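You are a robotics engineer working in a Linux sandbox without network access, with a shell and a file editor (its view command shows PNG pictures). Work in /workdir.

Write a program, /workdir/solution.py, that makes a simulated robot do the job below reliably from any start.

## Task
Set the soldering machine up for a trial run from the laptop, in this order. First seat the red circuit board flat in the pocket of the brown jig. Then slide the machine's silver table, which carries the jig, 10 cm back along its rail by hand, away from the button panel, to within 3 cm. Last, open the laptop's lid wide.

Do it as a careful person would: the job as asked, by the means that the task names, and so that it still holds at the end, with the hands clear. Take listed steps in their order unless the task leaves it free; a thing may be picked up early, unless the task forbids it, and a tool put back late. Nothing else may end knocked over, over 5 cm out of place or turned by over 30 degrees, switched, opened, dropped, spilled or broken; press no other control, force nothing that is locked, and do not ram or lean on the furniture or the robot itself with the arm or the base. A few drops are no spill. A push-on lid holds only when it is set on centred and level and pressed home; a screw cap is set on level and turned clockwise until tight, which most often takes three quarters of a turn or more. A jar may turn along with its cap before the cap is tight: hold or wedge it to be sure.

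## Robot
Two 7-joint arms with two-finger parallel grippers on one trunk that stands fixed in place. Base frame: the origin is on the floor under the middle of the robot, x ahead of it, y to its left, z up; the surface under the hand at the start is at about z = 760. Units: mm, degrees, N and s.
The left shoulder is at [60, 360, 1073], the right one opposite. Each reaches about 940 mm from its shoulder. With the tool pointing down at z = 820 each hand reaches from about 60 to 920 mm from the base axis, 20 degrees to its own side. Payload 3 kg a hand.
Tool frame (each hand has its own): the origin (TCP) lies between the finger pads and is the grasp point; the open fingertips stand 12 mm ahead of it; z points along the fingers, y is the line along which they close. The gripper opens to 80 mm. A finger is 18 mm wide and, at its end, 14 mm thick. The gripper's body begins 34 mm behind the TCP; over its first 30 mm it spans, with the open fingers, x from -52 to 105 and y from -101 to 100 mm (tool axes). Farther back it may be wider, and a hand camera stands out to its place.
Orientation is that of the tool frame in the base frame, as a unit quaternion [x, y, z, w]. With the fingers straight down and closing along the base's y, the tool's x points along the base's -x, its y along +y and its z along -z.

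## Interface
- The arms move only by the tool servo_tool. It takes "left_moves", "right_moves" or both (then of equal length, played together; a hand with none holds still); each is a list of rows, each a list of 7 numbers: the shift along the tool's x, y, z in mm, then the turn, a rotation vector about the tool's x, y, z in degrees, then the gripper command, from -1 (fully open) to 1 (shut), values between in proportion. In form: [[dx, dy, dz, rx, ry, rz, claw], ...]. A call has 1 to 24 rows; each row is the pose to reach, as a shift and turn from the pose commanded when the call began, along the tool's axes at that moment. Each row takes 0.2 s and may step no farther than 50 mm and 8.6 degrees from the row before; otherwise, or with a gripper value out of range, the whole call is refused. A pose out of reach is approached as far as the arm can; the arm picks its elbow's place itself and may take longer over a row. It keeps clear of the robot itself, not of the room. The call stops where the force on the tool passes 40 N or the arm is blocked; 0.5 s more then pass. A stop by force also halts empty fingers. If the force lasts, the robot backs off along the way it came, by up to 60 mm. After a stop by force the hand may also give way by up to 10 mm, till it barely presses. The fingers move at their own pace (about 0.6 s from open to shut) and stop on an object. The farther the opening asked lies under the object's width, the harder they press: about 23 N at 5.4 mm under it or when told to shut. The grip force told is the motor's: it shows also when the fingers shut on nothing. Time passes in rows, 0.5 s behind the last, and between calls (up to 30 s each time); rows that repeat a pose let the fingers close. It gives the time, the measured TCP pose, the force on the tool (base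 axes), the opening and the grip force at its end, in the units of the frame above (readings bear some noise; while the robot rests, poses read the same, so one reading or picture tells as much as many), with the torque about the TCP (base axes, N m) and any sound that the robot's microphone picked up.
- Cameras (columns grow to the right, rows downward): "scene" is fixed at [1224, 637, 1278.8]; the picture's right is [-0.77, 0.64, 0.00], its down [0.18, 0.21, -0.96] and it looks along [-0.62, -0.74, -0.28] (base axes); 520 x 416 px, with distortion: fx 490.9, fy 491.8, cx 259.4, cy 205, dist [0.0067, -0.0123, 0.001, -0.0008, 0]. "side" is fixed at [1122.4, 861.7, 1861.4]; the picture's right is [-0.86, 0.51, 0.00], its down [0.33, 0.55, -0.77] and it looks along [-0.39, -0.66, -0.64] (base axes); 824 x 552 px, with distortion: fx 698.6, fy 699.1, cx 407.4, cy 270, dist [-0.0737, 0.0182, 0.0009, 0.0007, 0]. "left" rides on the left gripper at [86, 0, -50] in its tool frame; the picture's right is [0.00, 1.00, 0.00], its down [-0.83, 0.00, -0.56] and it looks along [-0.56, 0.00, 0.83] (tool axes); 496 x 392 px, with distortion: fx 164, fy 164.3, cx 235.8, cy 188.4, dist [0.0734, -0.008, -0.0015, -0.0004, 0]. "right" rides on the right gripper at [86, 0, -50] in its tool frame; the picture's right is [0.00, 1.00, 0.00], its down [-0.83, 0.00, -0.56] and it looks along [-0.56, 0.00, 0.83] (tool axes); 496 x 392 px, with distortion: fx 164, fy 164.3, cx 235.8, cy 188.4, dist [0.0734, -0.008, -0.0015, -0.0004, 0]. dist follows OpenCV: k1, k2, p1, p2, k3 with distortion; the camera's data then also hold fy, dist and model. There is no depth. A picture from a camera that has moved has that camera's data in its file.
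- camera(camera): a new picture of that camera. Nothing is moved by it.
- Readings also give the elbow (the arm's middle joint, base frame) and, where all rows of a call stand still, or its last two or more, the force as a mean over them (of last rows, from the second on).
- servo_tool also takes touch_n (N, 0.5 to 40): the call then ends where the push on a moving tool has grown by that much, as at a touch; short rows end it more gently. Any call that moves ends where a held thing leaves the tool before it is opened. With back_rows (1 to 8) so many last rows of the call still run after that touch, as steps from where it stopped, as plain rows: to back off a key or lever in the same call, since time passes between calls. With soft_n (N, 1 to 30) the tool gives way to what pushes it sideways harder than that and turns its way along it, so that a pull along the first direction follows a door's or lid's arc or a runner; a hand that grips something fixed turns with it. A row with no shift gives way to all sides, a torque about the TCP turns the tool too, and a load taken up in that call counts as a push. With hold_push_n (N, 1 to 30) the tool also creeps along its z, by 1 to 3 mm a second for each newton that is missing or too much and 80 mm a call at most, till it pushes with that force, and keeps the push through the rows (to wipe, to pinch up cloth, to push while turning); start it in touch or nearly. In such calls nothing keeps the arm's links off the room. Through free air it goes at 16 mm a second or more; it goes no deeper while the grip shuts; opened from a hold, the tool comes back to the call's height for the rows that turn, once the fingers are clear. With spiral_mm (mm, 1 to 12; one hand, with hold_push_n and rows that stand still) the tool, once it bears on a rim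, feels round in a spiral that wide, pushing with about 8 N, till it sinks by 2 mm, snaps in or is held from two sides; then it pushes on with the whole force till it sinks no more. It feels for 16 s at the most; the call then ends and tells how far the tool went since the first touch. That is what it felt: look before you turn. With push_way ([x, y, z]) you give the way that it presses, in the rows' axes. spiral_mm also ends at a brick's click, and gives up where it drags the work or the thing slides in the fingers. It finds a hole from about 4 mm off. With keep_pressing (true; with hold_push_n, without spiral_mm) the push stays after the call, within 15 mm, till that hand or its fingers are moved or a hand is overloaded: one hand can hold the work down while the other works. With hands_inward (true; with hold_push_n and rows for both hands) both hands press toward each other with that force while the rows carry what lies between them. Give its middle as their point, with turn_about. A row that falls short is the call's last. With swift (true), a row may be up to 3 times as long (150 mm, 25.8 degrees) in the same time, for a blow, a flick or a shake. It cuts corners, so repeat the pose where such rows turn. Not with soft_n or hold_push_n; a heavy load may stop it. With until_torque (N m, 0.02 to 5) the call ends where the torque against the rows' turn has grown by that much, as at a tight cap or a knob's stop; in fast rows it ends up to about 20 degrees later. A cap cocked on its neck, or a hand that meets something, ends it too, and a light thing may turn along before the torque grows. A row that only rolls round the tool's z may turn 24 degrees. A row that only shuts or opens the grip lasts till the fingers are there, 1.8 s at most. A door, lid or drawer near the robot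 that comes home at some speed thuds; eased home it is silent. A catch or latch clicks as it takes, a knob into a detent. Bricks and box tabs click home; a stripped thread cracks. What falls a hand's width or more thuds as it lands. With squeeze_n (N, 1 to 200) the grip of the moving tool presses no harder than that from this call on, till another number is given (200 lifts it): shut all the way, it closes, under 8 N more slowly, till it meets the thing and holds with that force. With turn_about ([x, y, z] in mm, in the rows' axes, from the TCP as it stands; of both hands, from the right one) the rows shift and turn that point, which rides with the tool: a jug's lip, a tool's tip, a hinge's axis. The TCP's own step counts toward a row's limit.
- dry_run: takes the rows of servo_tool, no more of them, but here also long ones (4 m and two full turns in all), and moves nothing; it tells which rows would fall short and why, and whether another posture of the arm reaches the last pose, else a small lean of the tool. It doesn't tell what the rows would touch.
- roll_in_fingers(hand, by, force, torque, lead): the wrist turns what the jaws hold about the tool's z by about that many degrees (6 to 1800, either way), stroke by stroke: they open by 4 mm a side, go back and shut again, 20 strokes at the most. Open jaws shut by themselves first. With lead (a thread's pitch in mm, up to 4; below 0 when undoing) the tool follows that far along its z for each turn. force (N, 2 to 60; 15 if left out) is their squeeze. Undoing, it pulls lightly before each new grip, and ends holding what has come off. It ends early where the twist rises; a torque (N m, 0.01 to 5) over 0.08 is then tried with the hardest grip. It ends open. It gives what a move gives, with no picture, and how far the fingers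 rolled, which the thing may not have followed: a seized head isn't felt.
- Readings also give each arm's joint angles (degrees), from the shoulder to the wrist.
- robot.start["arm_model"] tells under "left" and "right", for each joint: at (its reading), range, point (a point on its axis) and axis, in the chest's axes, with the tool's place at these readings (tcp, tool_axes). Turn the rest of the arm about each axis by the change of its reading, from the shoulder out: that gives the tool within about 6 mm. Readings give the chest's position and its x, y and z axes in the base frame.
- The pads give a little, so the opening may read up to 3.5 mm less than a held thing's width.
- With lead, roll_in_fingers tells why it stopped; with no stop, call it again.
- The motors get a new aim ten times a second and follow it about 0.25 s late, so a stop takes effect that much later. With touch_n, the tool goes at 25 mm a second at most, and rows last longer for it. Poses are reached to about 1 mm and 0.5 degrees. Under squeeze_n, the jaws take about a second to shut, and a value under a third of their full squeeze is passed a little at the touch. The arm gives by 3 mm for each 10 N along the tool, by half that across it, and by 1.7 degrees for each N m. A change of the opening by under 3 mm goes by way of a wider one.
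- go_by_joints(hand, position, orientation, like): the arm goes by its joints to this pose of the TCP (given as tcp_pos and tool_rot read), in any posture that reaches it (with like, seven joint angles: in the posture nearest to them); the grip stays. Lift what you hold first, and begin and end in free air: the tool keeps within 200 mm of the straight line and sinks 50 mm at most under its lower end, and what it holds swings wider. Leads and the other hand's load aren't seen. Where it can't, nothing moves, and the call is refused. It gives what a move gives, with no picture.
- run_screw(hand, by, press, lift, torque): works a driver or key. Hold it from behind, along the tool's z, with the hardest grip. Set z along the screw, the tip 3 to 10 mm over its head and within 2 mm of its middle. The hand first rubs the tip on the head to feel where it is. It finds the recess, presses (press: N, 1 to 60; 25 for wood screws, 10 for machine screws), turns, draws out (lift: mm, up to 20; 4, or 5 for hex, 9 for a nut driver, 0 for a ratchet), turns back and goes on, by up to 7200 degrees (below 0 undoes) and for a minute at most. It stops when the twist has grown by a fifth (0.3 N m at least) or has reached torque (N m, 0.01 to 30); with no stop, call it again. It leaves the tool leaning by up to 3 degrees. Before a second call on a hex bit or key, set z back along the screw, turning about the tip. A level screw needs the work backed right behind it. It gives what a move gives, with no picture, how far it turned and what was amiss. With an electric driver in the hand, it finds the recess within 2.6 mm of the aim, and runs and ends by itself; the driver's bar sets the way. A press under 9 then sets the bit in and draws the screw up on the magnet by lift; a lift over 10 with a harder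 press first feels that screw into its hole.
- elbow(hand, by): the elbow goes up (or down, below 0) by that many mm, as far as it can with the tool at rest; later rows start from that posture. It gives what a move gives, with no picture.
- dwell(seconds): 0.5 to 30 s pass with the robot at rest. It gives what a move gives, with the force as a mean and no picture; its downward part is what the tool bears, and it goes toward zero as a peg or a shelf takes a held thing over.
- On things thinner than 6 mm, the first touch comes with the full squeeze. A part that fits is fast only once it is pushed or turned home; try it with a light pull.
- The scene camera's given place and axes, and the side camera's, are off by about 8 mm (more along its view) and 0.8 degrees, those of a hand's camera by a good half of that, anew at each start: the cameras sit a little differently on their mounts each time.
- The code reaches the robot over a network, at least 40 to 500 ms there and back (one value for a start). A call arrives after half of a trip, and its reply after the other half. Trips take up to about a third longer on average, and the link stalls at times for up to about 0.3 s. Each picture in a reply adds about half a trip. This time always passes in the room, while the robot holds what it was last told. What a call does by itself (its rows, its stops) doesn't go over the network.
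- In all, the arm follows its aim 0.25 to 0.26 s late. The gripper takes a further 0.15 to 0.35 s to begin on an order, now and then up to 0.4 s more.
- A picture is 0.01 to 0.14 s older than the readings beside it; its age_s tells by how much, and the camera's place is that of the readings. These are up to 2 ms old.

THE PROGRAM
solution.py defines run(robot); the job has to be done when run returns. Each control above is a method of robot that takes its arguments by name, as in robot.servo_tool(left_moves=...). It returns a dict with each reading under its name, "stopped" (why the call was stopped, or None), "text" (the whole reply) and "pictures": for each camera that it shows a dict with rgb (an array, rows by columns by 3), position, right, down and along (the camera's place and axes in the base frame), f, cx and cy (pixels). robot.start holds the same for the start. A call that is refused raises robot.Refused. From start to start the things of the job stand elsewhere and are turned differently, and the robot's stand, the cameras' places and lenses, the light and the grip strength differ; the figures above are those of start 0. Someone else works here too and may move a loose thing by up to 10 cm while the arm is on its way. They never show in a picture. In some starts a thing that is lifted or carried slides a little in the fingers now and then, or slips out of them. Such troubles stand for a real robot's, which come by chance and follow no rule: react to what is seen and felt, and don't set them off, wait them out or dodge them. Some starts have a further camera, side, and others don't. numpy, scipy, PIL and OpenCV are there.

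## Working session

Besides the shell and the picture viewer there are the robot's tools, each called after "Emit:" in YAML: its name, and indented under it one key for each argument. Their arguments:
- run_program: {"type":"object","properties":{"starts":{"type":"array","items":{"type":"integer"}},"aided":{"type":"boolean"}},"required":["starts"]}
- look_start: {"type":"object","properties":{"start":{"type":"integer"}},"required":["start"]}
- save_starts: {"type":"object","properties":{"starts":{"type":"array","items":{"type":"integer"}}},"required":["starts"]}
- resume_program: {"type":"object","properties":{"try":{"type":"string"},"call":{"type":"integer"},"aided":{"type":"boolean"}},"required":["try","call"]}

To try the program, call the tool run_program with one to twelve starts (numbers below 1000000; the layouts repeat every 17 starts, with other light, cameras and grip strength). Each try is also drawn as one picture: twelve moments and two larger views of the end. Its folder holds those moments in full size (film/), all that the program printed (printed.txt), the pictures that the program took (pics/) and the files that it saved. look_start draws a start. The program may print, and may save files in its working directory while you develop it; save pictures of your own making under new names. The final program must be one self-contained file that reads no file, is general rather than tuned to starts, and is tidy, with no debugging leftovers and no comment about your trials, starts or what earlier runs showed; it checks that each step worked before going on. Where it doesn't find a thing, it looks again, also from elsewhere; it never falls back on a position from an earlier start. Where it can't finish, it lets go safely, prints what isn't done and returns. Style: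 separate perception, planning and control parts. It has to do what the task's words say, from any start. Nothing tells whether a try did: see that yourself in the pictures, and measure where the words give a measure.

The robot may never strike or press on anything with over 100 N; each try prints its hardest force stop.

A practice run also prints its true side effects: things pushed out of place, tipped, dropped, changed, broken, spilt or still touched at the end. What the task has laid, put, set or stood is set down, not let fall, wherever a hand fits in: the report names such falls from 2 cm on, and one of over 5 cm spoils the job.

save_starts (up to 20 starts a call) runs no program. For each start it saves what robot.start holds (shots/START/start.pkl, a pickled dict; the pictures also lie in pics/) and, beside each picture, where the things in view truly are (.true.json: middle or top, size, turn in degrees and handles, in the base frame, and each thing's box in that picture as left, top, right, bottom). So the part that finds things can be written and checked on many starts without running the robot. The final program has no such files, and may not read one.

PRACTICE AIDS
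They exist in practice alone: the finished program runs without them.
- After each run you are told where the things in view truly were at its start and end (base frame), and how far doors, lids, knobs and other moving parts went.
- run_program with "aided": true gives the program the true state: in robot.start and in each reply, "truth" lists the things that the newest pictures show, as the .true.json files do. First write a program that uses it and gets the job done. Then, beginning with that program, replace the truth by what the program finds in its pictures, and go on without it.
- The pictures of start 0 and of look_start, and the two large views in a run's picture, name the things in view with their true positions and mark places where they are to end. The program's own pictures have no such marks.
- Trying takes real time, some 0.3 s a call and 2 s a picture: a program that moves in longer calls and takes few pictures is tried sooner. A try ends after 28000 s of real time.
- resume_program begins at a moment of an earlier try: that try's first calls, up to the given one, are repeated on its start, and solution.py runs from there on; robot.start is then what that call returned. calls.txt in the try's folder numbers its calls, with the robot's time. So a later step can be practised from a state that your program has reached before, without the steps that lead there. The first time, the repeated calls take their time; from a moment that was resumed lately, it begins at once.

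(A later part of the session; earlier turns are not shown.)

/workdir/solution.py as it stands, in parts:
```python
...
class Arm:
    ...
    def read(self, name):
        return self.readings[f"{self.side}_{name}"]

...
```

```bash
cd /workdir && ls && cat mk.sh spy.py && cat src/a_head.py src/b_perc.py
```

```text
cam0.py
crop.py
dev.py
e1.py
e2.py
e3.py
e4.py
e5.py
e6.py
lib0.py
mk.sh
mont.py
pics
runs
shots
solution.py
spy.py
src
start0
t1.py
t2.py
tab.py
v
cat src/[a-e]_*.py spy.py $@ > solution.py

import pickle as _pk, traceback as _tb
class _Spy:
    def __init__(s,r): s._r=r; s.log=[('start',{},r.start)]; s.start=r.start; s.Refused=r.Refused
    def __getattr__(s,n):
        f=getattr(s._r,n)
        def g(**kw):
            o=f(**kw); s.log.append((n,kw,o)); return o
        return g
_run=run
def run(robot):
    import sys, io
    s=_Spy(robot); old=sys.stdout; sys.stdout=open('log.txt','w')
    try: _run(s)
    except Exception: old.write(_tb.format_exc()[-900:])
    finally:
        sys.stdout.close(); sys.stdout=old; _pk.dump(s.log,open('log.pkl','wb'))
def ps(p): return 'None' if not p else '%s yaw %.2f tilt %.2f'%(np.round(p.pos,2),p.yaw,p.tilt)
np.set_printoptions(suppress=True)
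"""Set the soldering machine up: seat the red board, slide the table back, open the laptop.

The left hand does the board and the table, the right hand the laptop.  Everything is found with
the hand cameras and by touch.  Units are mm, degrees and N, in the robot's base frame.
"""
import itertools
from dataclasses import dataclass, replace

import cv2
import numpy as np
from scipy.optimize import least_squares
from scipy.spatial.transform import Rotation

UP = np.array([0.0, 0.0, 1.0])
BENCH_Z = 760.0

# Shapes of the things.  A size is (along the thing's x, along its y).
BOARD_SIZE = (88.0, 72.0)
BOARD_HEIGHT = 12.0
JIG_SIZE = (114.0, 95.0)
POCKET_SIZE = (90.0, 74.0)
JIG_NOTCHES = (15.0, 23.0)
JIG_HEIGHT = 32.0
TABLE_HEIGHT = 180.0
MACHINE_HEIGHT = 130.0
LID_SIZE = (212.0, 318.0)
LID_THICKNESS = 8.0
LAPTOP_HEIGHT = 35.0
HINGE_RADIUS = 203.5
HINGE_DEPTH = 5.0
SCREEN_SPAN = (25.0, 190.0)
SCREEN_WIDTH = 295.0

# The gripper, in its tool frame.
FINGERTIP = 12.0
FINGER_WIDTH = 18.0
FINGER_THICKNESS = 14.0
FULL_GAP = 80.0
CAMERA_PLACE = (86.0, 0.0, -50.3)


class Failure(Exception):
    """A step could not be done."""


@dataclass(frozen=True)
class Pose:
    """A place and an orientation."""
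    pos: np.ndarray
    rot: Rotation

    @staticmethod
    def level(pos, yaw):
        return Pose(np.array(pos, float), Rotation.from_euler("z", yaw, degrees=True))

    @property
    def yaw(self):
        x = self.axis(0)
        return float(np.degrees(np.arctan2(x[1], x[0])))

    @property
    def tilt(self):
        return float(np.degrees(np.arccos(min(1.0, abs(self.axis(2)[2])))))

    def axis(self, index):
        return self.rot.as_matrix()[:, index]

    def at(self, local):
        return self.pos + self.rot.apply(local)

    def shifted(self, shift):
        return Pose(self.pos + shift, self.rot)

    def inverse(self):
        return Pose(-self.rot.inv().apply(self.pos), self.rot.inv())

    def __mul__(self, other):
        return Pose(self.at(other.pos), self.rot * other.rot)

    def distance(self, other):
        return float(np.linalg.norm(self.pos - other.pos))

    def angle(self, other):
        return float(np.degrees((self.rot.inv() * other.rot).magnitude()))


def half_turn_wrap(angle):
    """The angle of an undirected line, between -90 and 90."""
    return (angle + 90.0) % 180.0 - 90.0


def lid_pose(hinge, angle):
    """The lid's frame at an opening angle: the hinge's frame, turned about its y."""
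    return hinge * Pose(np.zeros(3), Rotation.from_euler("y", angle, degrees=True))


# ======================================================================================
# Perception
# ======================================================================================

MOUNT_SIGMA = np.array([0.5, 0.5, 0.5, 4.0, 4.0, 4.0])
JIG_CONTRAST = (2.5, -1.0, -1.0)
BOARD_CONTRAST = (1.0, -1.0, 0.0)
LID_CONTRAST = (0.5, 0.0, 0.5)


class Eye:
    """What is learnt about one hand camera: its colour cast and how it really sits on its mount."""

    def __init__(self, picture, tool):
        self.bias = np.array(picture["position"]) - tool.at(CAMERA_PLACE)
        self.mount = np.zeros(6)
        self.gains = np.ones(3)
        pixels = picture["rgb"][::2, ::2].reshape(-1, 3) + 1.0
        for spread in (0.3, 0.15, 0.08):
            balanced = pixels * self.gains
            low, high = balanced.min(1), balanced.max(1)
            grey = balanced[(low > 60) & (high < 250) & (high - low < spread * high)]
            if len(grey) > 200:
                self.gains /= np.median(grey / grey.mean(1, keepdims=True), 0)


class View:
    """One picture of a hand camera, with the pose and the opening of the hand that took it."""

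    def __init__(self, picture, eye, tool, gap):
        self.eye, self.tool, self.gap = eye, tool, gap
        self.rgb = (picture["rgb"] * eye.gains).astype(np.float32)
        axes = np.array([picture["right"], picture["down"], picture["along"]], float).T
        self.camera = Pose(picture["position"] - eye.bias, Rotation.from_matrix(axes))
        self.focal = np.array([picture["f"], picture.get("fy", picture["f"])])
        self.centre = np.array([picture["cx"], picture["cy"]])
        self.distortion = np.array(picture.get("dist", np.zeros(5)), float)
        self.clear = self._clear_of_gripper()

    def project(self, points, mount=None):
        """Pixels of points in the base frame; far off the picture for those out of sight."""
        mount = self.eye.mount if mount is None else mount
        camera = self.camera * Pose(mount[3:], Rotation.from_rotvec(mount[:3], degrees=True))
        local = (np.asarray(points) - camera.pos) @ camera.rot.as_matrix()
        depth = np.maximum(local[..., 2], 1e-3)
        x, y = local[..., 0] / depth, local[..., 1] / depth
        hidden = x * x + y * y > 4.5
        x, y = np.where(hidden, 0.0, x), np.where(hidden, 0.0, y)
        k1, k2, p1, p2, k3 = self.distortion
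        r2 = x * x + y * y
        radial = 1 + r2 * (k1 + r2 * (k2 + r2 * k3))
        bent = np.stack([x * radial + 2 * p1 * x * y + p2 * (r2 + 2 * x * x),
                         y * radial + 2 * p2 * x * y + p1 * (r2 + 2 * y * y)], -1)
        return np.where(hidden[..., None], -1000.0, bent * self.focal + self.centre)

    @staticmethod
    def sample(image, pixels):
        grid = pixels.reshape(pixels.shape[0], -1, 2).astype(np.float32)
        return cv2.remap(image, grid[..., 0], grid[..., 1], cv2.INTER_LINEAR).reshape(pixels.shape[:-1])

    def contrast(self, weights):
        return self.rgb @ np.float32(weights)

    def excess(self, channel, other):
        """By what share one colour channel exceeds another, for each pixel."""
        soft = cv2.GaussianBlur(self.rgb, (0, 0), 0.8)
        return (soft[..., channel] - soft[..., other]) / (np.maximum(soft[..., channel], soft[..., other]) + 15)

    def _clear_of_gripper(self):
        clear = np.zeros(self.rgb.shape[:2], np.float32)
        clear[2:int(0.9 * len(clear)), 2:-2] = 1
        inner = self.gap / 2
        for side in (-1, 1):
            tip = [(x, side * (inner + y), z) for x in (-10, 10) for y in (-1, 15) for z in (-8, 13)]
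            root = [(x, side * (inner + y), -30) for x in (-12, 12) for y in (3, 28)]
            hull = cv2.convexHull(np.int32(self.project(self.tool.at(tip + root))))
            cv2.fillConvexPoly(clear, hull, 0)
            cv2.polylines(clear, [hull], True, 0, 4 if self.eye.mount.any() else 12)
        return clear


def ramp(values, no, yes):
    """Evidence from -1 (at `no`) to 1 (at `yes`)."""
    return np.clip(2 * (values - no) / (yes - no) - 1, -1, 1).astype(np.float32)


def search_level(view, evidence, centre, reach, step, yaws, size, hole=None):
    """Best level placement of a rectangle (a frame, with `hole`) near `centre` and at its height.

    The evidence should be 1 on the shape and -1 around it.  Gives the pose and a score up to 1.
    """
    margin = 0.15 * min(size)
    radius = int(np.hypot(*size) / 2 / step + margin / step) + 1
    span = np.arange(-int(reach / step) - radius, int(reach / step) + radius + 1) * step
    grid = np.stack([*np.meshgrid(span, span, indexing="ij"), np.zeros((len(span),) * 2)], -1) + centre
    plan = view.sample(evidence * view.clear, view.project(grid))
    gx, gy = np.meshgrid(*[np.arange(-radius, radius + 1) * step] * 2, indexing="ij")
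    best = (None, -1.0)
    for yaw in yaws:
        c, s = np.cos(np.radians(yaw)), np.sin(np.radians(yaw))
        x, y = np.abs(c * gx + s * gy), np.abs(c * gy - s * gx)
        shape = (x < size[0] / 2) & (y < size[1] / 2)
        if hole:
            shape &= (x > hole[0] / 2) | (y > hole[1] / 2)
        around = (x < size[0] / 2 + margin) & (y < size[1] / 2 + margin) & ~shape
        stencil = np.float32(shape / shape.sum() - around / around.sum()) / 2
        scores = cv2.matchTemplate(plan, stencil, cv2.TM_CCORR)
        i, j = np.unravel_index(scores.argmax(), scores.shape)
        if scores[i, j] > best[1]:
            best = (Pose.level(grid[i + radius, j + radius], yaw), float(scores[i, j]))
    return best


def outline(size, spacing, notches=(0.0, 0.0), outward=1):
    """Points on a rectangle's sides, rows of: place, direction along the side, direction off the face."""
    rows = []
    for axis, sign in itertools.product((0, 1), (-1, 1)):
        along, across = np.eye(3)[axis], sign * np.eye(3)[1 - axis]
        half = size[axis] / 2 - spacing
        for t in np.linspace(-half, half, int(2 * half / spacing) + 1):
            if not notches[axis] or abs(t) > notches[axis] / 2 + spacing:
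                rows.append([t * along + size[1 - axis] / 2 * across, along, outward * across])
    return np.array(rows)


JIG_OUTLINE = np.concatenate([outline(JIG_SIZE, 3.0, JIG_NOTCHES), outline(POCKET_SIZE, 3.0, JIG_NOTCHES, -1)])
BOARD_OUTLINE = outline(BOARD_SIZE, 2.5)
LID_OUTLINE = outline(LID_SIZE, 10.0)


def find_edges(view, image, pose, model, reach, mount):
    """Where the picture falls off most steeply across each model edge, within `reach` mm.

    Gives the model points that were seen, their edge pixels and normals, and how many were in sight.
    """
    points = pose.at(model[:, 0])
    pixels = view.project(points, mount)
    along = view.project(points + pose.rot.apply(model[:, 1]), mount) - pixels
    off = view.project(points + pose.rot.apply(model[:, 2]), mount) - pixels
    along /= np.linalg.norm(along, axis=1, keepdims=True) + 1e-9
    normal = np.stack([-along[:, 1], along[:, 0]], 1)
    scale = (normal * off).sum(1)
    normal *= np.sign(scale)[:, None]
    limit = np.clip(reach * np.abs(scale), 2.0, 25.0)[:, None]
    steps = np.arange(-np.ceil(limit.max()) - 2, np.ceil(limit.max()) + 2.1, 0.5)
    line = pixels[:, None] + steps[None, :, None] * normal[:, None]
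    profile = np.mean([view.sample(image, line + t * along[:, None]) for t in (-2, -1, 0, 1, 2)], 0)
    fall = -np.gradient(cv2.GaussianBlur(profile, (9, 1), 1.5), axis=1)
    window = np.abs(steps) <= limit
    peak = np.where(window, fall * (1 - 0.4 * (steps / limit) ** 2), -np.inf).argmax(1)
    rows = np.arange(len(peak))
    before, top, after = (fall[rows, peak + k] for k in (-1, 0, 1))
    offset = steps[peak] + 0.25 * np.clip((after - before) / np.maximum(2 * top - before - after, 1e-6), -2, 2)
    found = pixels + offset[:, None] * normal
    in_sight = np.minimum(view.sample(view.clear, pixels), view.sample(view.clear, found)) > 0.99
    seen = in_sight & (top > 1.2) & (top >= before) & (top >= after)
    return model[seen, 0], found[seen], normal[seen], int(in_sight.sum())


def fit_outline(views, contrast, model, guess, sigma, reaches, calibrate=False):
    """Refine a pose until the model's edges lie on those of the pictures.

    `sigma` tells how far the guess may be off: shifts, then turns, along the thing's own axes.
    With `calibrate` the camera's mount is fitted too.  Gives the pose, the mount, and the share of
    the outline in sight that lies on an edge.
    """
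    images = [view.contrast(contrast) for view in views]
    known_mount = views[0].eye.mount
    sigma = np.concatenate([sigma, MOUNT_SIGMA]) if calibrate else np.array(sigma, float)
    state = np.concatenate([np.zeros(6), known_mount]) if calibrate else np.zeros(6)

    def unpack(values):
        moved = guess * Pose(values[:3], Rotation.from_rotvec(values[3:6], degrees=True))
        return moved, values[6:] if calibrate else known_mount

    def misses(values, edges):
        pose, mount = unpack(values)
        return np.concatenate([((view.project(pose.at(points), mount) - found) * normal).sum(1)
                               for view, (points, found, normal, _) in zip(views, edges) if len(points)])

    def cost(values, edges, slack):
        miss = misses(values, edges)
        robust = np.sign(miss) * slack * np.sqrt(np.log1p((miss / slack) ** 2))
        return np.concatenate([robust, values / sigma])

    for reach in reaches:
        pose, mount = unpack(state)
        edges = [find_edges(view, image, pose, model, reach, mount) for view, image in zip(views, images)]
        if sum(len(found[0]) for found in edges) < 20:
            return guess, known_mount, 0.0
        slack = max(0.4, reach / 4)
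        state = least_squares(cost, state, args=(edges, slack), x_scale=sigma, method="lm", xtol=1e-4).x
    in_sight = max(sum(found[3] for found in edges), len(views) * len(model) / 2)
    return (*unpack(state), float((np.abs(misses(state, edges)) < 1.0).sum() / in_sight))


def brown_evidence(view):
    warm = view.excess(0, 1)
    return np.minimum(np.minimum(ramp(warm, 0.04, 0.12), ramp(warm, 0.5, 0.4)),
                      np.minimum(ramp(view.excess(1, 2), -0.1, -0.03), ramp(view.excess(1, 2), 0.35, 0.25)))


def spot_jig(view):
    """Rough pose of the jig's top from afar, or None."""
    middle = BENCH_Z + TABLE_HEIGHT + 0.7 * JIG_HEIGHT
    centre = np.array([*(view.tool.pos[:2] + (150, 0)), middle])
    pose, score = search_level(view, brown_evidence(view), centre, 330, 4.0, range(-90, 90, 6),
                               (JIG_SIZE[0] + 12, JIG_SIZE[1] + 4))
    return pose.shifted(0.3 * JIG_HEIGHT * UP) if score > 0.6 else None


def measure_jig(view, guess, reach, turn):
    """Exact pose of the jig's top from close by, or None.  It is within `reach` and `turn` of the guess."""
    brown = brown_evidence(view)
    lit = np.minimum(brown, ramp(view.excess(0, 1), 0.3, 0.22))
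    if (lit > 0).sum() < 200:
        return None
    red = view.rgb[..., 0]
    bright = np.percentile(red[(lit > 0) & (view.clear > 0)], 85)
    rim = np.minimum(brown, ramp(red, 0.6 * bright, 0.85 * bright))
    yaws = guess.yaw + np.arange(-turn, turn + 1, 2)
    pose, score = search_level(view, rim, guess.pos, reach, 1.0, yaws, JIG_SIZE, POCKET_SIZE)
    if score < 0.35:
        return None
    pose, _, quality = fit_outline([view], JIG_CONTRAST, JIG_OUTLINE, pose, (5, 5, 10, 0.4, 0.4, 3), (4, 2.5, 1.5))
    return Pose.level(pose.pos, pose.yaw) if quality > 0.5 else None


def calibrate_on_jig(views, guess):
    """Fit the camera's mount and the jig's pose together.  The views must differ in orientation."""
    pose, mount, quality = fit_outline(views, JIG_CONTRAST, JIG_OUTLINE, guess, (10, 10, 10, 0.02, 0.02, 3),
                                       (5, 3, 2, 1.2, 1.2), calibrate=True)
    if quality < 0.6:
        return None
    views[0].eye.mount = mount
    return Pose.level(pose.pos, pose.yaw)


def red_evidence(view):
    return np.minimum(ramp(view.excess(0, 1), 0.15, 0.4), ramp(view.excess(2, 1), 0.45, 0.3))


def spot_board(view, heights):
    """Rough pose of the red board's top from afar, on a surface at one of the heights, or None."""
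    red = red_evidence(view)
    found = [search_level(view, red, np.array([*view.tool.pos[:2], height + BOARD_HEIGHT]), 440, 4.0,
                          range(-90, 90, 10), BOARD_SIZE) for height in heights]
    pose, score = max(found, key=lambda candidate: candidate[1])
    return pose if score > 0.65 else None


def measure_board(view, guess, reach, turn):
    """Exact pose of the board's top from close by, or None.  It is within `reach` and `turn` of the guess."""
    yaws = guess.yaw + np.arange(-turn, turn + 1, 3)
    pose, score = search_level(view, red_evidence(view), guess.pos, reach, 2.0, yaws, BOARD_SIZE)
    if score < 0.3:
        return None
    pose, _, quality = fit_outline([view], BOARD_CONTRAST, BOARD_OUTLINE, pose, (8, 8, 8, 5, 5, 5), (9, 5, 2.5, 1.2))
    return pose if quality > 0.55 else None


def measure_laptop(view):
    """Pose of the shut lid's top, x pointing away from the robot to the hinge, or None."""
    green, brightness = view.excess(1, 0), view.rgb.mean(2)
    bench = np.median(brightness[green > 0.08]) if (green > 0.08).any() else 60.0
    silver = np.minimum(ramp(np.abs(green), 0.13, 0.05), ramp(brightness, 1.1 * bench, 1.6 * bench))
    centre = np.array([*(view.tool.pos[:2] + (130, 0)), BENCH_Z + LAPTOP_HEIGHT])
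    pose, score = search_level(view, silver, centre, 300, 5.0, range(-60, 61, 3), (LID_SIZE[0] + 15, LID_SIZE[1]))
    if score < 0.65:
        return None
    pose, _, quality = fit_outline([view], LID_CONTRAST, LID_OUTLINE, pose.shifted(8 * pose.axis(0)),
                                   (10, 10, 4, 0.3, 0.3, 3), (14, 8, 4))
    return Pose.level(pose.pos, pose.yaw) if quality > 0.5 else None


def measure_lid_angle(view, hinge):
    """How far the lid stands open, from the outline of its lit blue screen, or None."""
    lit = (view.excess(2, 0) > 0.07) & (view.excess(1, 0) > 0.05) & (view.rgb[..., 2] > 110) & (view.clear > 0)
    lit = cv2.morphologyEx(np.uint8(lit), cv2.MORPH_CLOSE, np.ones((5, 5), np.uint8))
    screen = np.zeros_like(lit)
    for contour in cv2.findContours(lit, cv2.RETR_EXTERNAL, cv2.CHAIN_APPROX_SIMPLE)[0]:
        if cv2.contourArea(contour) > 500:
            cv2.fillConvexPoly(screen, cv2.convexHull(contour), 1)
    labels = cv2.connectedComponents(screen)[1]
    best = (None, 0.6)
    for angle in range(40, 141):
        corners = [lid_pose(hinge, angle).at((-radius, side * SCREEN_WIDTH / 2, HINGE_DEPTH - LID_THICKNESS))
                   for radius in SCREEN_SPAN for side in (-1, 1)]
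        expected = np.zeros_like(lit)
        cv2.fillConvexPoly(expected, cv2.convexHull(np.int32(np.round(view.project(corners)))), 1)
        expected = (expected > 0) & (view.clear > 0)
        seen = np.isin(labels, np.unique(labels[expected & (screen > 0)]))
        overlap = (expected & seen).sum() / max(1, (expected | seen).sum())
        if overlap > best[1]:
            best = (angle, overlap)
    return best[0]
```

```bash
cd /workdir && cat src/c_plan.py src/d_ctrl.py src/e_job.py; cat dev.py
```

```text
# ======================================================================================
# Planning
# ======================================================================================

LEFT_SHOULDER = np.array([60.0, 360.0])
GRIP_DEPTH = 7.0
TABLE_TRAVEL = 100.0
TABLE_EDGE_DEPTH = JIG_HEIGHT + 6.0
LID_GOAL = 127.0
LID_WIDE = 112.0
LID_CATCH_SIDE = -100.0
LID_CATCH_LEAN = 15.0
LID_FIRST_LIFT = 34.0
LID_HOOK_DEPTH = 13.0
LOWER_PAD_TIP = np.array([0.0, FULL_GAP / 2, FINGERTIP])


def hand_turn(lean=0.0, roll=0.0):
    """Fingers down in a thing's frame, then leant towards its x and rolled about their own length."""
    return Rotation.from_euler("YZ", (180.0 - lean, roll), degrees=True)


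def hand_at(frame, place, yaw=0.0, lean=0.0, roll=0.0, point=(0.0, 0.0, 0.0)):
    """The tool pose that puts a point of the tool at a place in a thing's frame."""
    turn = Rotation.from_euler("z", yaw, degrees=True) * hand_turn(lean, roll)
    return frame * Pose(np.array(place, float) - turn.apply(point), turn)


def hand_down(x, y, z, yaw=0.0):
    return hand_at(Pose.level((x, y, z), yaw), (0, 0, 0))


LEFT_REST = hand_down(480, 330, 1150)
RIGHT_REST = hand_down(540, -480, 1180)
JIG_LOOKOUTS = [hand_down(560, y, 1180) for y in (240, 100, 400, -50)]
BOARD_LOOKOUTS = [hand_down(300, 0, 1080), hand_down(460, 200, 1120), hand_down(380, -140, 1080),
                  hand_down(700, 200, 1150), hand_down(520, 420, 1120), hand_down(560, -60, 1150)]
LAPTOP_LOOKOUTS = [hand_down(x, y, 1120) for x, y in ((620, -280), (620, -420), (560, -150), (480, -330))]


def calibration_poses(jig):
    """Views of the jig that differ enough in orientation to tell how the camera is mounted."""
    return [hand_at(jig, (10, 10, 50), yaw=45), hand_at(jig, (0, 0, 78), lean=20),
            hand_at(jig, (10, -10, 50), yaw=-45), hand_at(jig, (10, 0, 45))]


def facing(thing, yaw):
    """Of a symmetric thing's two poses half a turn apart, the one whose yaw is nearer to `yaw`."""
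    if np.cos(np.radians(thing.yaw - yaw)) >= 0:
        return thing
    return thing * Pose.level((0, 0, 0), 180)


def for_left_wrist(board):
    """The board's pose with its x in the half circle that the left wrist turns to with ease."""
    heading = np.degrees(np.arctan2(*(board.pos[:2] - LEFT_SHOULDER)[::-1]))
    return facing(board, min(0.0, heading + 5.0))


def over_board(board, height, along=0.0, across=0.0):
    """Open fingers on both long edges of the board, their tips `height` above its top."""
    return hand_at(board, (along, across, height + FINGERTIP))


def carry_route(tool, jig):
    """Low over the bench to the machine's front, up, and in over the jig."""
    over_jig = hand_at(jig, (0, 0, 50))
    if tool.pos[2] > jig.pos[2] - JIG_HEIGHT - 70:
        return [Pose(np.array([*tool.pos[:2], max(tool.pos[2], over_jig.pos[2])]), tool.rot), over_jig]
    front = hand_at(jig, (-250, 0, 50))
    low = max(tool.pos[2], BENCH_Z + 100)
    return [Pose(np.array([*tool.pos[:2], low]), tool.rot), Pose(np.array([*front.pos[:2], low]), front.rot),
            front, over_jig]


def to_seat(tool, board, jig, height):
    """The tool pose that brings the board over the pocket, level, its top `height` above the rim."""
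    return jig.shifted(height * UP) * facing(board, jig.yaw).inverse() * tool


def seat_error(board, jig):
    """The board's pose in the jig's frame."""
    return facing(jig.inverse() * board, 0.0)


def corner_miss(error):
    """How far the board's worst corner is from its place in the pocket, seen from above."""
    corners = np.array([(x * BOARD_SIZE[0] / 2, y * BOARD_SIZE[1] / 2, 0) for x in (-1, 1) for y in (-1, 1)])
    return float(np.abs(error.at(corners) - corners)[:, :2].max())


def is_seated(error):
    return corner_miss(error) < 2.2 and error.tilt < 1.0 and error.pos[2] < 0.6


def at_table_edge(jig, x):
    """Shut fingertips at the height of the table's plate, at x in the jig's frame."""
    return hand_at(jig, (x, 0, -TABLE_EDGE_DEPTH), lean=20, point=(-FINGER_WIDTH / 2, 0, FINGERTIP))


def at_lid_edge(edge, x, z, lean=LID_CATCH_LEAN):
    """The open hand with the tip of its lower pad at (x, z) from a point on the shut lid's front edge."""
    return hand_at(edge, (x, 0, z), lean=lean, roll=-90, point=LOWER_PAD_TIP)


def hinge_of(edge):
    return edge * Pose.level((HINGE_RADIUS, 0, -HINGE_DEPTH), 0)


def hooking_lid(edge, angle):
    """The hand that bears the lid at an angle: first on its pad, later with its tip on the bezel."""
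    lean = np.interp(angle, (10, 35, 90, 130), (30, 33, 52, 62))
    lid = lid_pose(hinge_of(edge), angle)
    rim = edge.inverse().at(lid.at((-HINGE_RADIUS, 0, HINGE_DEPTH - LID_THICKNESS)))
    slope = np.radians(min(lean, 90 - angle))
    return at_lid_edge(edge, rim[0] + LID_HOOK_DEPTH * np.sin(slope), rim[2] - LID_HOOK_DEPTH * np.cos(slope), lean)


def interpolate(start, goals, step, turn):
    """Poses along straight lines through the goals, no more than `step` and `turn` apart."""
    poses = []
    for goal in goals:
        count = int(max(start.distance(goal) / step, start.angle(goal) / turn)) + 1
        swing = (start.rot.inv() * goal.rot).as_rotvec()
        poses += [Pose(start.pos + share * (goal.pos - start.pos), start.rot * Rotation.from_rotvec(share * swing))
                  for share in np.arange(1, count + 1) / count]
        start = goal
    return poses


# ======================================================================================
# Control
# ======================================================================================

MAX_ROWS = 24


class Arm:
    """One arm with its gripper and its hand camera."""

    def __init__(self, robot, readings, side):
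        self.robot, self.readings, self.side = robot, readings, side
        self.opening = FULL_GAP
        picture = readings["pictures"].get(side) or robot.camera(camera=side)["pictures"][side]
        self.eye = Eye(picture, self.pose)

    def read(self, name):
        return self.readings[f"{self.side}_{name}"]

    @property
    def pose(self):
        return Pose(np.array(self.read("tcp_pos"), float), Rotation.from_quat(self.read("tool_rot")))

    @property
    def gap(self):
        return self.read("finger_gap")

    def look(self):
        return View(self.robot.camera(camera=self.side)["pictures"][self.side], self.eye, self.pose, self.gap)

    def _rows(self, origin, poses):
        claw = 1.0 - 2.0 * self.opening / FULL_GAP
        steps = [origin.inverse() * pose for pose in poses]
        return {f"{self.side}_moves": [[*step.pos.tolist(), *step.rot.as_rotvec(degrees=True).tolist(), claw]
                                       for step in steps]}

    def play(self, poses, **options):
        """Go through closely spaced poses.  True unless the arm was stopped on the way."""
        origin = self.pose
        for first in range(0, len(poses), MAX_ROWS):
            part = poses[first:first + MAX_ROWS]
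            self.readings.update(self.robot.servo_tool(**self._rows(origin, part), **options))
            if self.readings["stopped"]:
                return False
            origin = part[-1]
        return True

    def move(self, *goals, step=45.0, turn=8.0, **options):
        """Go through the goals in straight lines and come to rest.  True unless stopped."""
        return self.play(interpolate(self.pose, goals, step, turn) + [goals[-1]], **options)

    def travel(self, *goals):
        """Go through free air, in another posture if the straight way is beyond the joints."""
        goal = goals[-1]
        if not self.move(*goals):
            raise Failure(f"the {self.side} arm was stopped: {self.readings['stopped']}")
        if not self.is_at(goal):
            self.move(goal)
        if not self.is_at(goal):
            try:
                self.readings.update(self.robot.go_by_joints(hand=self.side, position=goal.pos.tolist(),
                                                             orientation=goal.rot.as_quat().tolist()))
            except self.robot.Refused:
                pass
        return self.is_at(goal)

    def is_at(self, goal):
        return self.pose.distance(goal) < 6.0 and self.pose.angle(goal) < 3.0

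    def feel(self, goal, force=2.5, step=3.0):
        """Go slowly towards the goal.  True if something was touched on the way."""
        return not self.move(goal, step=step, turn=2.0, touch_n=force)

    def shift(self, vector, step=20.0):
        return self.move(self.pose.shifted(vector), step=step)

    def rise_to(self, height):
        if self.pose.pos[2] < height:
            self.shift((height - self.pose.pos[2]) * UP, step=40.0)

    def press(self, poses, way, force):
        """Go through the poses while pushing in a direction with a steady force."""
        return self.play(poses, hold_push_n=force, push_way=self.pose.rot.inv().apply(way).tolist())

    def set_opening(self, opening):
        self.opening = opening
        self.play([self.pose])


# ======================================================================================
# The job
# ======================================================================================

class BoardLost(Exception):
    """The board is no longer where it was, or no longer in the fingers."""


def holds_board(arm):
    return arm.opening < BOARD_SIZE[1] and abs(arm.gap - BOARD_SIZE[1]) < 5.0


def find_jig(arm):
    """Find the jig, and calibrate the hand's camera on it."""
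    for lookout in JIG_LOOKOUTS:
        arm.travel(lookout)
        rough = spot_jig(arm.look())
        if rough is None:
            continue
        arm.travel(hand_at(facing(rough, 0.0), (-10, 0, 100)))
        views = [arm.look()]
        jig = measure_jig(views[0], facing(rough, 0.0), 35, 14)
        if jig is not None:
            for pose in calibration_poses(jig):
                arm.travel(pose)
                views.append(arm.look())
            jig = calibrate_on_jig(views, jig)
        if jig is not None:
            print('DBG jig', ps(jig), arm.eye.mount.round(2))
            return jig
        arm.rise_to(lookout.pos[2])
    raise Failure("the jig was not found")


def find_board(arm, jig):
    """Find the board and hover over it."""
    table = jig.pos[2] - JIG_HEIGHT
    for heights in ([BENCH_Z], [BENCH_Z, BENCH_Z + MACHINE_HEIGHT, table, jig.pos[2]]):
        for lookout in BOARD_LOOKOUTS:
            arm.rise_to(jig.pos[2] + 80)
            arm.travel(lookout)
            rough = spot_board(arm.look(), heights)
            print('DBG spot', ps(rough))
            board = rough and close_in_on_board(arm, rough)
            if board:
                return board
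    raise Failure("the red board was not found")


def close_in_on_board(arm, board):
    """Come down over the board in stages, looking each time, until it lies still under the fingers."""
    height = 110.0
    for _ in range(8):
        board = for_left_wrist(board)
        goal = over_board(board, height)
        arm.travel(Pose(np.array([*goal.pos[:2], max(goal.pos[2], arm.pose.pos[2] - 150)]), goal.rot), goal)
        view = arm.look()
        seen = measure_board(view, board, 30, 15) or measure_board(view, board, 140, 90)
        print('DBG close', height, ps(seen))
        if seen is None and height < 110:
            arm.shift(90 * UP)
            height = 110.0
            continue
        if seen is None:
            return None
        seen = facing(seen, board.yaw)
        still = seen.distance(board) < 6 and seen.angle(board) < 4
        if still and height < 110:
            return seen
        if height < 110 and seen.distance(board) > 20:
            arm.shift(50 * UP)
        board, height = seen, 22.0
    return None


def pick_board(arm, board):
    """Grip the board by its long edges and lift it.  Gives its pose in the tool frame."""
    for along, across in ((0, 0), (0, 2), (0, -2), (22, 0), (-22, 0)):
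        above = over_board(board, 5.0, along, across)
        blocked = arm.feel(above, step=5.0) or arm.feel(above)
        blocked = blocked or arm.feel(over_board(board, -GRIP_DEPTH, along, across))
        seen = measure_board(arm.look(), board, 12, 6)
        print('DBG down', blocked, ps(seen), ps(arm.pose))
        if seen is None or seen.distance(board) > 4:
            arm.shift(60 * UP)
            raise BoardLost
        board = facing(seen, board.yaw)
        if board.inverse().at(arm.pose.pos)[2] < FINGERTIP - 3.5:
            break
        arm.shift(12 * UP)
    else:
        arm.shift(60 * UP)
        raise BoardLost
    arm.set_opening(0.0)
    held = arm.pose.inverse() * board
    if not holds_board(arm):
        raise BoardLost
    arm.shift(35 * UP, step=10.0)
    return board_in_hand(arm, arm.look(), held)


def board_in_hand(arm, view, held):
    """The held board's pose in the tool frame, as the picture shows it now."""
    expected = view.tool * held
    seen = holds_board(arm) and measure_board(view, expected, 20, 6)
    if not seen:
        raise BoardLost
    print('DBG held', ps(view.tool.inverse() * facing(seen, expected.yaw)), arm.gap)
    return view.tool.inverse() * facing(seen, expected.yaw)


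def carry_board(arm, jig):
    for goal in carry_route(arm.pose, jig):
        arrived = arm.move(goal, step=30.0, turn=7.0)
        if not holds_board(arm):
            raise BoardLost
        if not arrived:
            raise Failure(f"the board could not be carried: {arm.readings['stopped']}")


def lower_board(arm, jig, held):
    """Line the board up with the pocket while lowering it until the fingertips meet the rim, and let go."""
    for clearance, tolerance in ((22.0, 2.0), (9.0, 0.8), (1.2, 0.45)):
        for _ in range(7):
            grip_depth = FINGERTIP - held.pos[2]
            goal = to_seat(arm.pose, arm.pose * held, jig, grip_depth + clearance)
            arm.feel(goal, force=4.0, step=4.0)
            view = arm.look()
            held = board_in_hand(arm, view, held)
            error = seat_error(view.tool * held, jig)
            print('DBG lower', clearance, ps(error), round(corner_miss(error), 2), arm.readings['stopped'])
            if corner_miss(error) < tolerance and error.pos[2] < FINGERTIP - held.pos[2] + clearance + 1.0:
                break
    arm.set_opening(BOARD_SIZE[1] + 3.5)
    arm.set_opening(FULL_GAP)


def inspect_seat(arm, jig):
    """Look at the jig from above.  Gives the board's pose in its frame, or None if it is not there."""
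    arm.shift(15 * UP)
    arm.travel(hand_at(jig, (10, 0, 50)))
    board = measure_board(arm.look(), jig, 16, 12)
    print('DBG seat', ps(board and seat_error(board, jig)))
    return board and seat_error(board, jig)


def coax_board(arm, jig, error):
    """Press on a board that hangs on the rim with both fingertips and draw it into the pocket."""
    board = jig * error
    arm.set_opening(25.0)
    arm.travel(over_board(board, 10.0))
    arm.feel(over_board(board, -4.0))
    over = to_seat(arm.pose, board, jig, error.pos[2])
    circle = [over.shifted(1.5 * np.array([np.cos(a), np.sin(a), 0])) for a in np.arange(9) * np.pi / 4]
    arm.press([arm.pose] * 4 + interpolate(arm.pose, [over], 1.0, 1.0)[:10] + circle + [over], -UP, 6.0)
    arm.shift(12 * UP)
    arm.set_opening(FULL_GAP)


def seat_board(arm, jig):
    for _ in range(6):
        try:
            held = pick_board(arm, find_board(arm, jig))
            carry_board(arm, jig)
            lower_board(arm, jig, board_in_hand(arm, arm.look(), held))
        except BoardLost:
            print('DBG lost', arm.gap)
            let_go(arm)
            continue
        for _ in range(4):
            error = inspect_seat(arm, jig)
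            if error and is_seated(error):
                return
            if not error or corner_miss(error) > 10:
                break
            coax_board(arm, jig, error)
    raise Failure("the board would not go into the pocket")


def slide_table(arm, jig):
    """Push the table back by its front edge, and measure its way on the jig."""
    now = jig
    for _ in range(4):
        way = TABLE_TRAVEL - jig.inverse().at(now.pos)[0]
        print('DBG way', way)
        if way < 8.0:
            break
        before_edge = at_table_edge(now, -JIG_SIZE[0] / 2 - 45)
        arm.opening = 0.0
        arm.travel(before_edge.shifted(75 * UP))
        if arm.feel(before_edge, step=5.0) or not arm.feel(at_table_edge(now, -JIG_SIZE[0] / 2 - 5)):
            raise Failure("the table's edge was not felt where it should be")
        start = arm.pose.pos
        for _ in range(2):
            left = way - (arm.pose.pos - start) @ jig.axis(0)
            if not arm.shift(left * jig.axis(0), step=6.0):
                break
        expected = now.shifted(((arm.pose.pos - start) @ jig.axis(0)) * jig.axis(0))
        arm.shift(-25 * jig.axis(0))
        arm.shift(80 * UP, step=40.0)
        arm.opening = FULL_GAP
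        now = refind_jig(arm, expected)
    travel = jig.inverse().at(now.pos)[0]
    if abs(travel - TABLE_TRAVEL) > 25.0:
        raise Failure(f"the table went {travel:.0f} mm")
    board = measure_board(arm.look(), now, 16, 12)
    print('DBG seat after', ps(board and seat_error(board, now)))


def refind_jig(arm, expected):
    for place, reach in (((-5, 0, 60), 25), ((-50, 0, 130), 120)):
        arm.travel(hand_at(expected, place))
        jig = measure_jig(arm.look(), expected, reach, 2)
        if jig:
            return jig
    raise Failure("the jig was not found again after the push")


def find_laptop(arm):
    """Find the shut laptop.  Gives the point of its lid's front edge where the finger is to catch it."""
    for lookout in LAPTOP_LOOKOUTS:
        arm.travel(lookout)
        lid = measure_laptop(arm.look())
        if lid:
            arm.travel(hand_at(lid, (-LID_SIZE[0] / 2, 0, 215)))
            lid = measure_laptop(arm.look())
        if lid:
            print('DBG lid', ps(lid))
            return Pose.level([*lid.at((-LID_SIZE[0] / 2, LID_CATCH_SIDE, 0))[:2], BENCH_Z + LAPTOP_HEIGHT], lid.yaw)
    raise Failure("the laptop was not found")


def feel_lid_edge(arm, edge):
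    """Touch the lid's top and then its front face.  Gives the edge as felt, or None."""
    heel = LOWER_PAD_TIP + (0, FINGER_THICKNESS, 0)
    arm.travel(at_lid_edge(edge, 35, 90), at_lid_edge(edge, 35, 45))
    if not arm.feel(at_lid_edge(edge, 35, -10), step=4.0):
        return None
    edge = edge.shifted(edge.inverse().at(arm.pose.at(heel))[2] * UP)
    in_front = at_lid_edge(edge, -28, -7)
    arm.move(at_lid_edge(edge, 30, 14), at_lid_edge(edge, -28, 14), step=20.0)
    if arm.feel(in_front, step=4.0) or arm.feel(in_front) or not arm.feel(at_lid_edge(edge, 22, -7)):
        return None
    print('DBG edge', ps(edge), edge.inverse().at(arm.pose.at(LOWER_PAD_TIP)))
    return edge.shifted((edge.inverse().at(arm.pose.at(LOWER_PAD_TIP))[0] + 0.8) * edge.axis(0))


def catch_lid(arm, edge, force):
    """Raise the lid a little with the pad pressed on its edge, then hook the finger under it.

    Gives the angle at which the lid rests on the finger, or None.
    """
    arm.press([arm.pose] * 6, edge.axis(0), force)
    arm.press(interpolate(arm.pose, [arm.pose.shifted(LID_FIRST_LIFT * UP)], 2.0, 1.0), edge.axis(0), force)
    under = hooking_lid(edge, 7.0)
    clear = under.shifted(-26 * edge.axis(0))
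    arm.shift(-20 * edge.axis(0), step=10.0)
    arm.move(clear, step=10.0, turn=4.0)
    if arm.feel(under, force=3.0):
        print('DBG blocked', edge.inverse().at(arm.pose.at(LOWER_PAD_TIP)))
        arm.shift(-20 * edge.axis(0))
        return None
    return 7.0


def swing_lid(arm, edge, start):
    """Follow the lid's arc from an angle to the goal, and draw the hand back."""
    arc = [hooking_lid(edge, angle) for angle in np.arange(start, LID_GOAL + 1, 2.0)]
    arm.move(*arc, step=15.0, turn=4.0)
    print('DBG arc', arm.pose.distance(arc[-1]), arm.readings['stopped'], arm.read('joint angles'))
    arm.move(arm.pose * Pose.level((0, 0, -40), 0), arm.pose * Pose.level((0, 0, -130), 0), step=20.0)


def inspect_lid(arm, edge):
    hinge = hinge_of(edge) * Pose.level((0, -LID_CATCH_SIDE, 0), 0)
    for place, lean in (((-170, 0, 270), 20), ((-260, 0, 230), 30)):
        arm.travel(hand_at(hinge, place, lean=lean))
        angle = measure_lid_angle(arm.look(), hinge)
        print('DBG angle', angle, ps(hinge))
        if angle:
            return angle
    return None


def open_laptop(arm):
    for force in (9.0, 11.0, 13.0, 13.0):
        edge = feel_lid_edge(arm, find_laptop(arm))
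        start = edge and catch_lid(arm, edge, force)
        if not start:
            arm.shift(120 * UP, step=30.0)
            continue
        swing_lid(arm, edge, start)
        angle = inspect_lid(arm, edge)
        if angle and angle >= LID_WIDE:
            return
    raise Failure("the lid would not open wide")


def let_go(arm):
    """Open the hand, first setting down what it holds, and lift it clear."""
    if holds_board(arm):
        arm.feel(arm.pose.shifted((BENCH_Z - arm.pose.pos[2]) * UP), step=5.0)
    arm.set_opening(FULL_GAP)
    arm.shift(50 * UP)


def run(robot):
    readings = dict(robot.start)
    left, right = Arm(robot, readings, "left"), Arm(robot, readings, "right")
    undone = ["seat the board", "slide the table back", "open the laptop"]
    try:
        right.travel(RIGHT_REST)
        jig = find_jig(left)
        seat_board(left, jig)
        undone.pop(0)
        slide_table(left, jig)
        undone.pop(0)
        left.travel(LEFT_REST)
        open_laptop(right)
        print("Done: the board is seated, the table is slid back and the laptop is open.")
    except (Failure, robot.Refused) as reason:
        for arm in (left, right):
            let_go(arm)
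        print(f"Not done: {', '.join(undone)} ({reason}).")
import pickle, glob, numpy as np, cv2
exec(open('src/a_head.py').read()+open('src/b_perc.py').read())
def views(run):
    log=pickle.load(open(run+'/log.pkl','rb')); st=log[0][2]
    eyes={s:Eye(st['pictures'][s],Pose(np.array(st[s+'_tcp_pos']),Rotation.from_quat(st[s+'_tool_rot']))) for s in('left','right')}; last=st; out=[]
    for k,(n,kw,o) in enumerate(log):
        if 'left_tcp_pos' in o: last=o
        if n=='camera' and kw['camera'] in eyes:
            s=kw['camera']
            v=View(o['pictures'][s],eyes[s],Pose(np.array(last[s+'_tcp_pos']),Rotation.from_quat(last[s+'_tool_rot'])),last[s+'_finger_gap'])
            v.side=s; v.k=k; v.truth=o.get('truth'); out.append(v)
    return out
def ps(p): return 'None' if p is None else '%s yaw %.2f tilt %.2f'%(np.round(p.pos,2),p.yaw,p.tilt)
def draw(v,items,sc=2):
    im=cv2.resize(np.clip(v.rgb[...,::-1]*(0.6+0.4*v.clear[...,None]),0,255).astype(np.uint8),None,fx=sc,fy=sc,interpolation=cv2.INTER_CUBIC)
    for pose,model in items:
        if pose is None: continue
        for u in v.project(pose.at(model[:,0])): cv2.circle(im,tuple(np.int32(((u+.5)*sc-.5)*16)),12,(0,255,255),-1,cv2.LINE_AA,4)
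    return im
```

```bash
cd /workdir && sh mk.sh && python3 -c "import ast;ast.parse(open('solution.py').read())"
```

```text
(no output)
```

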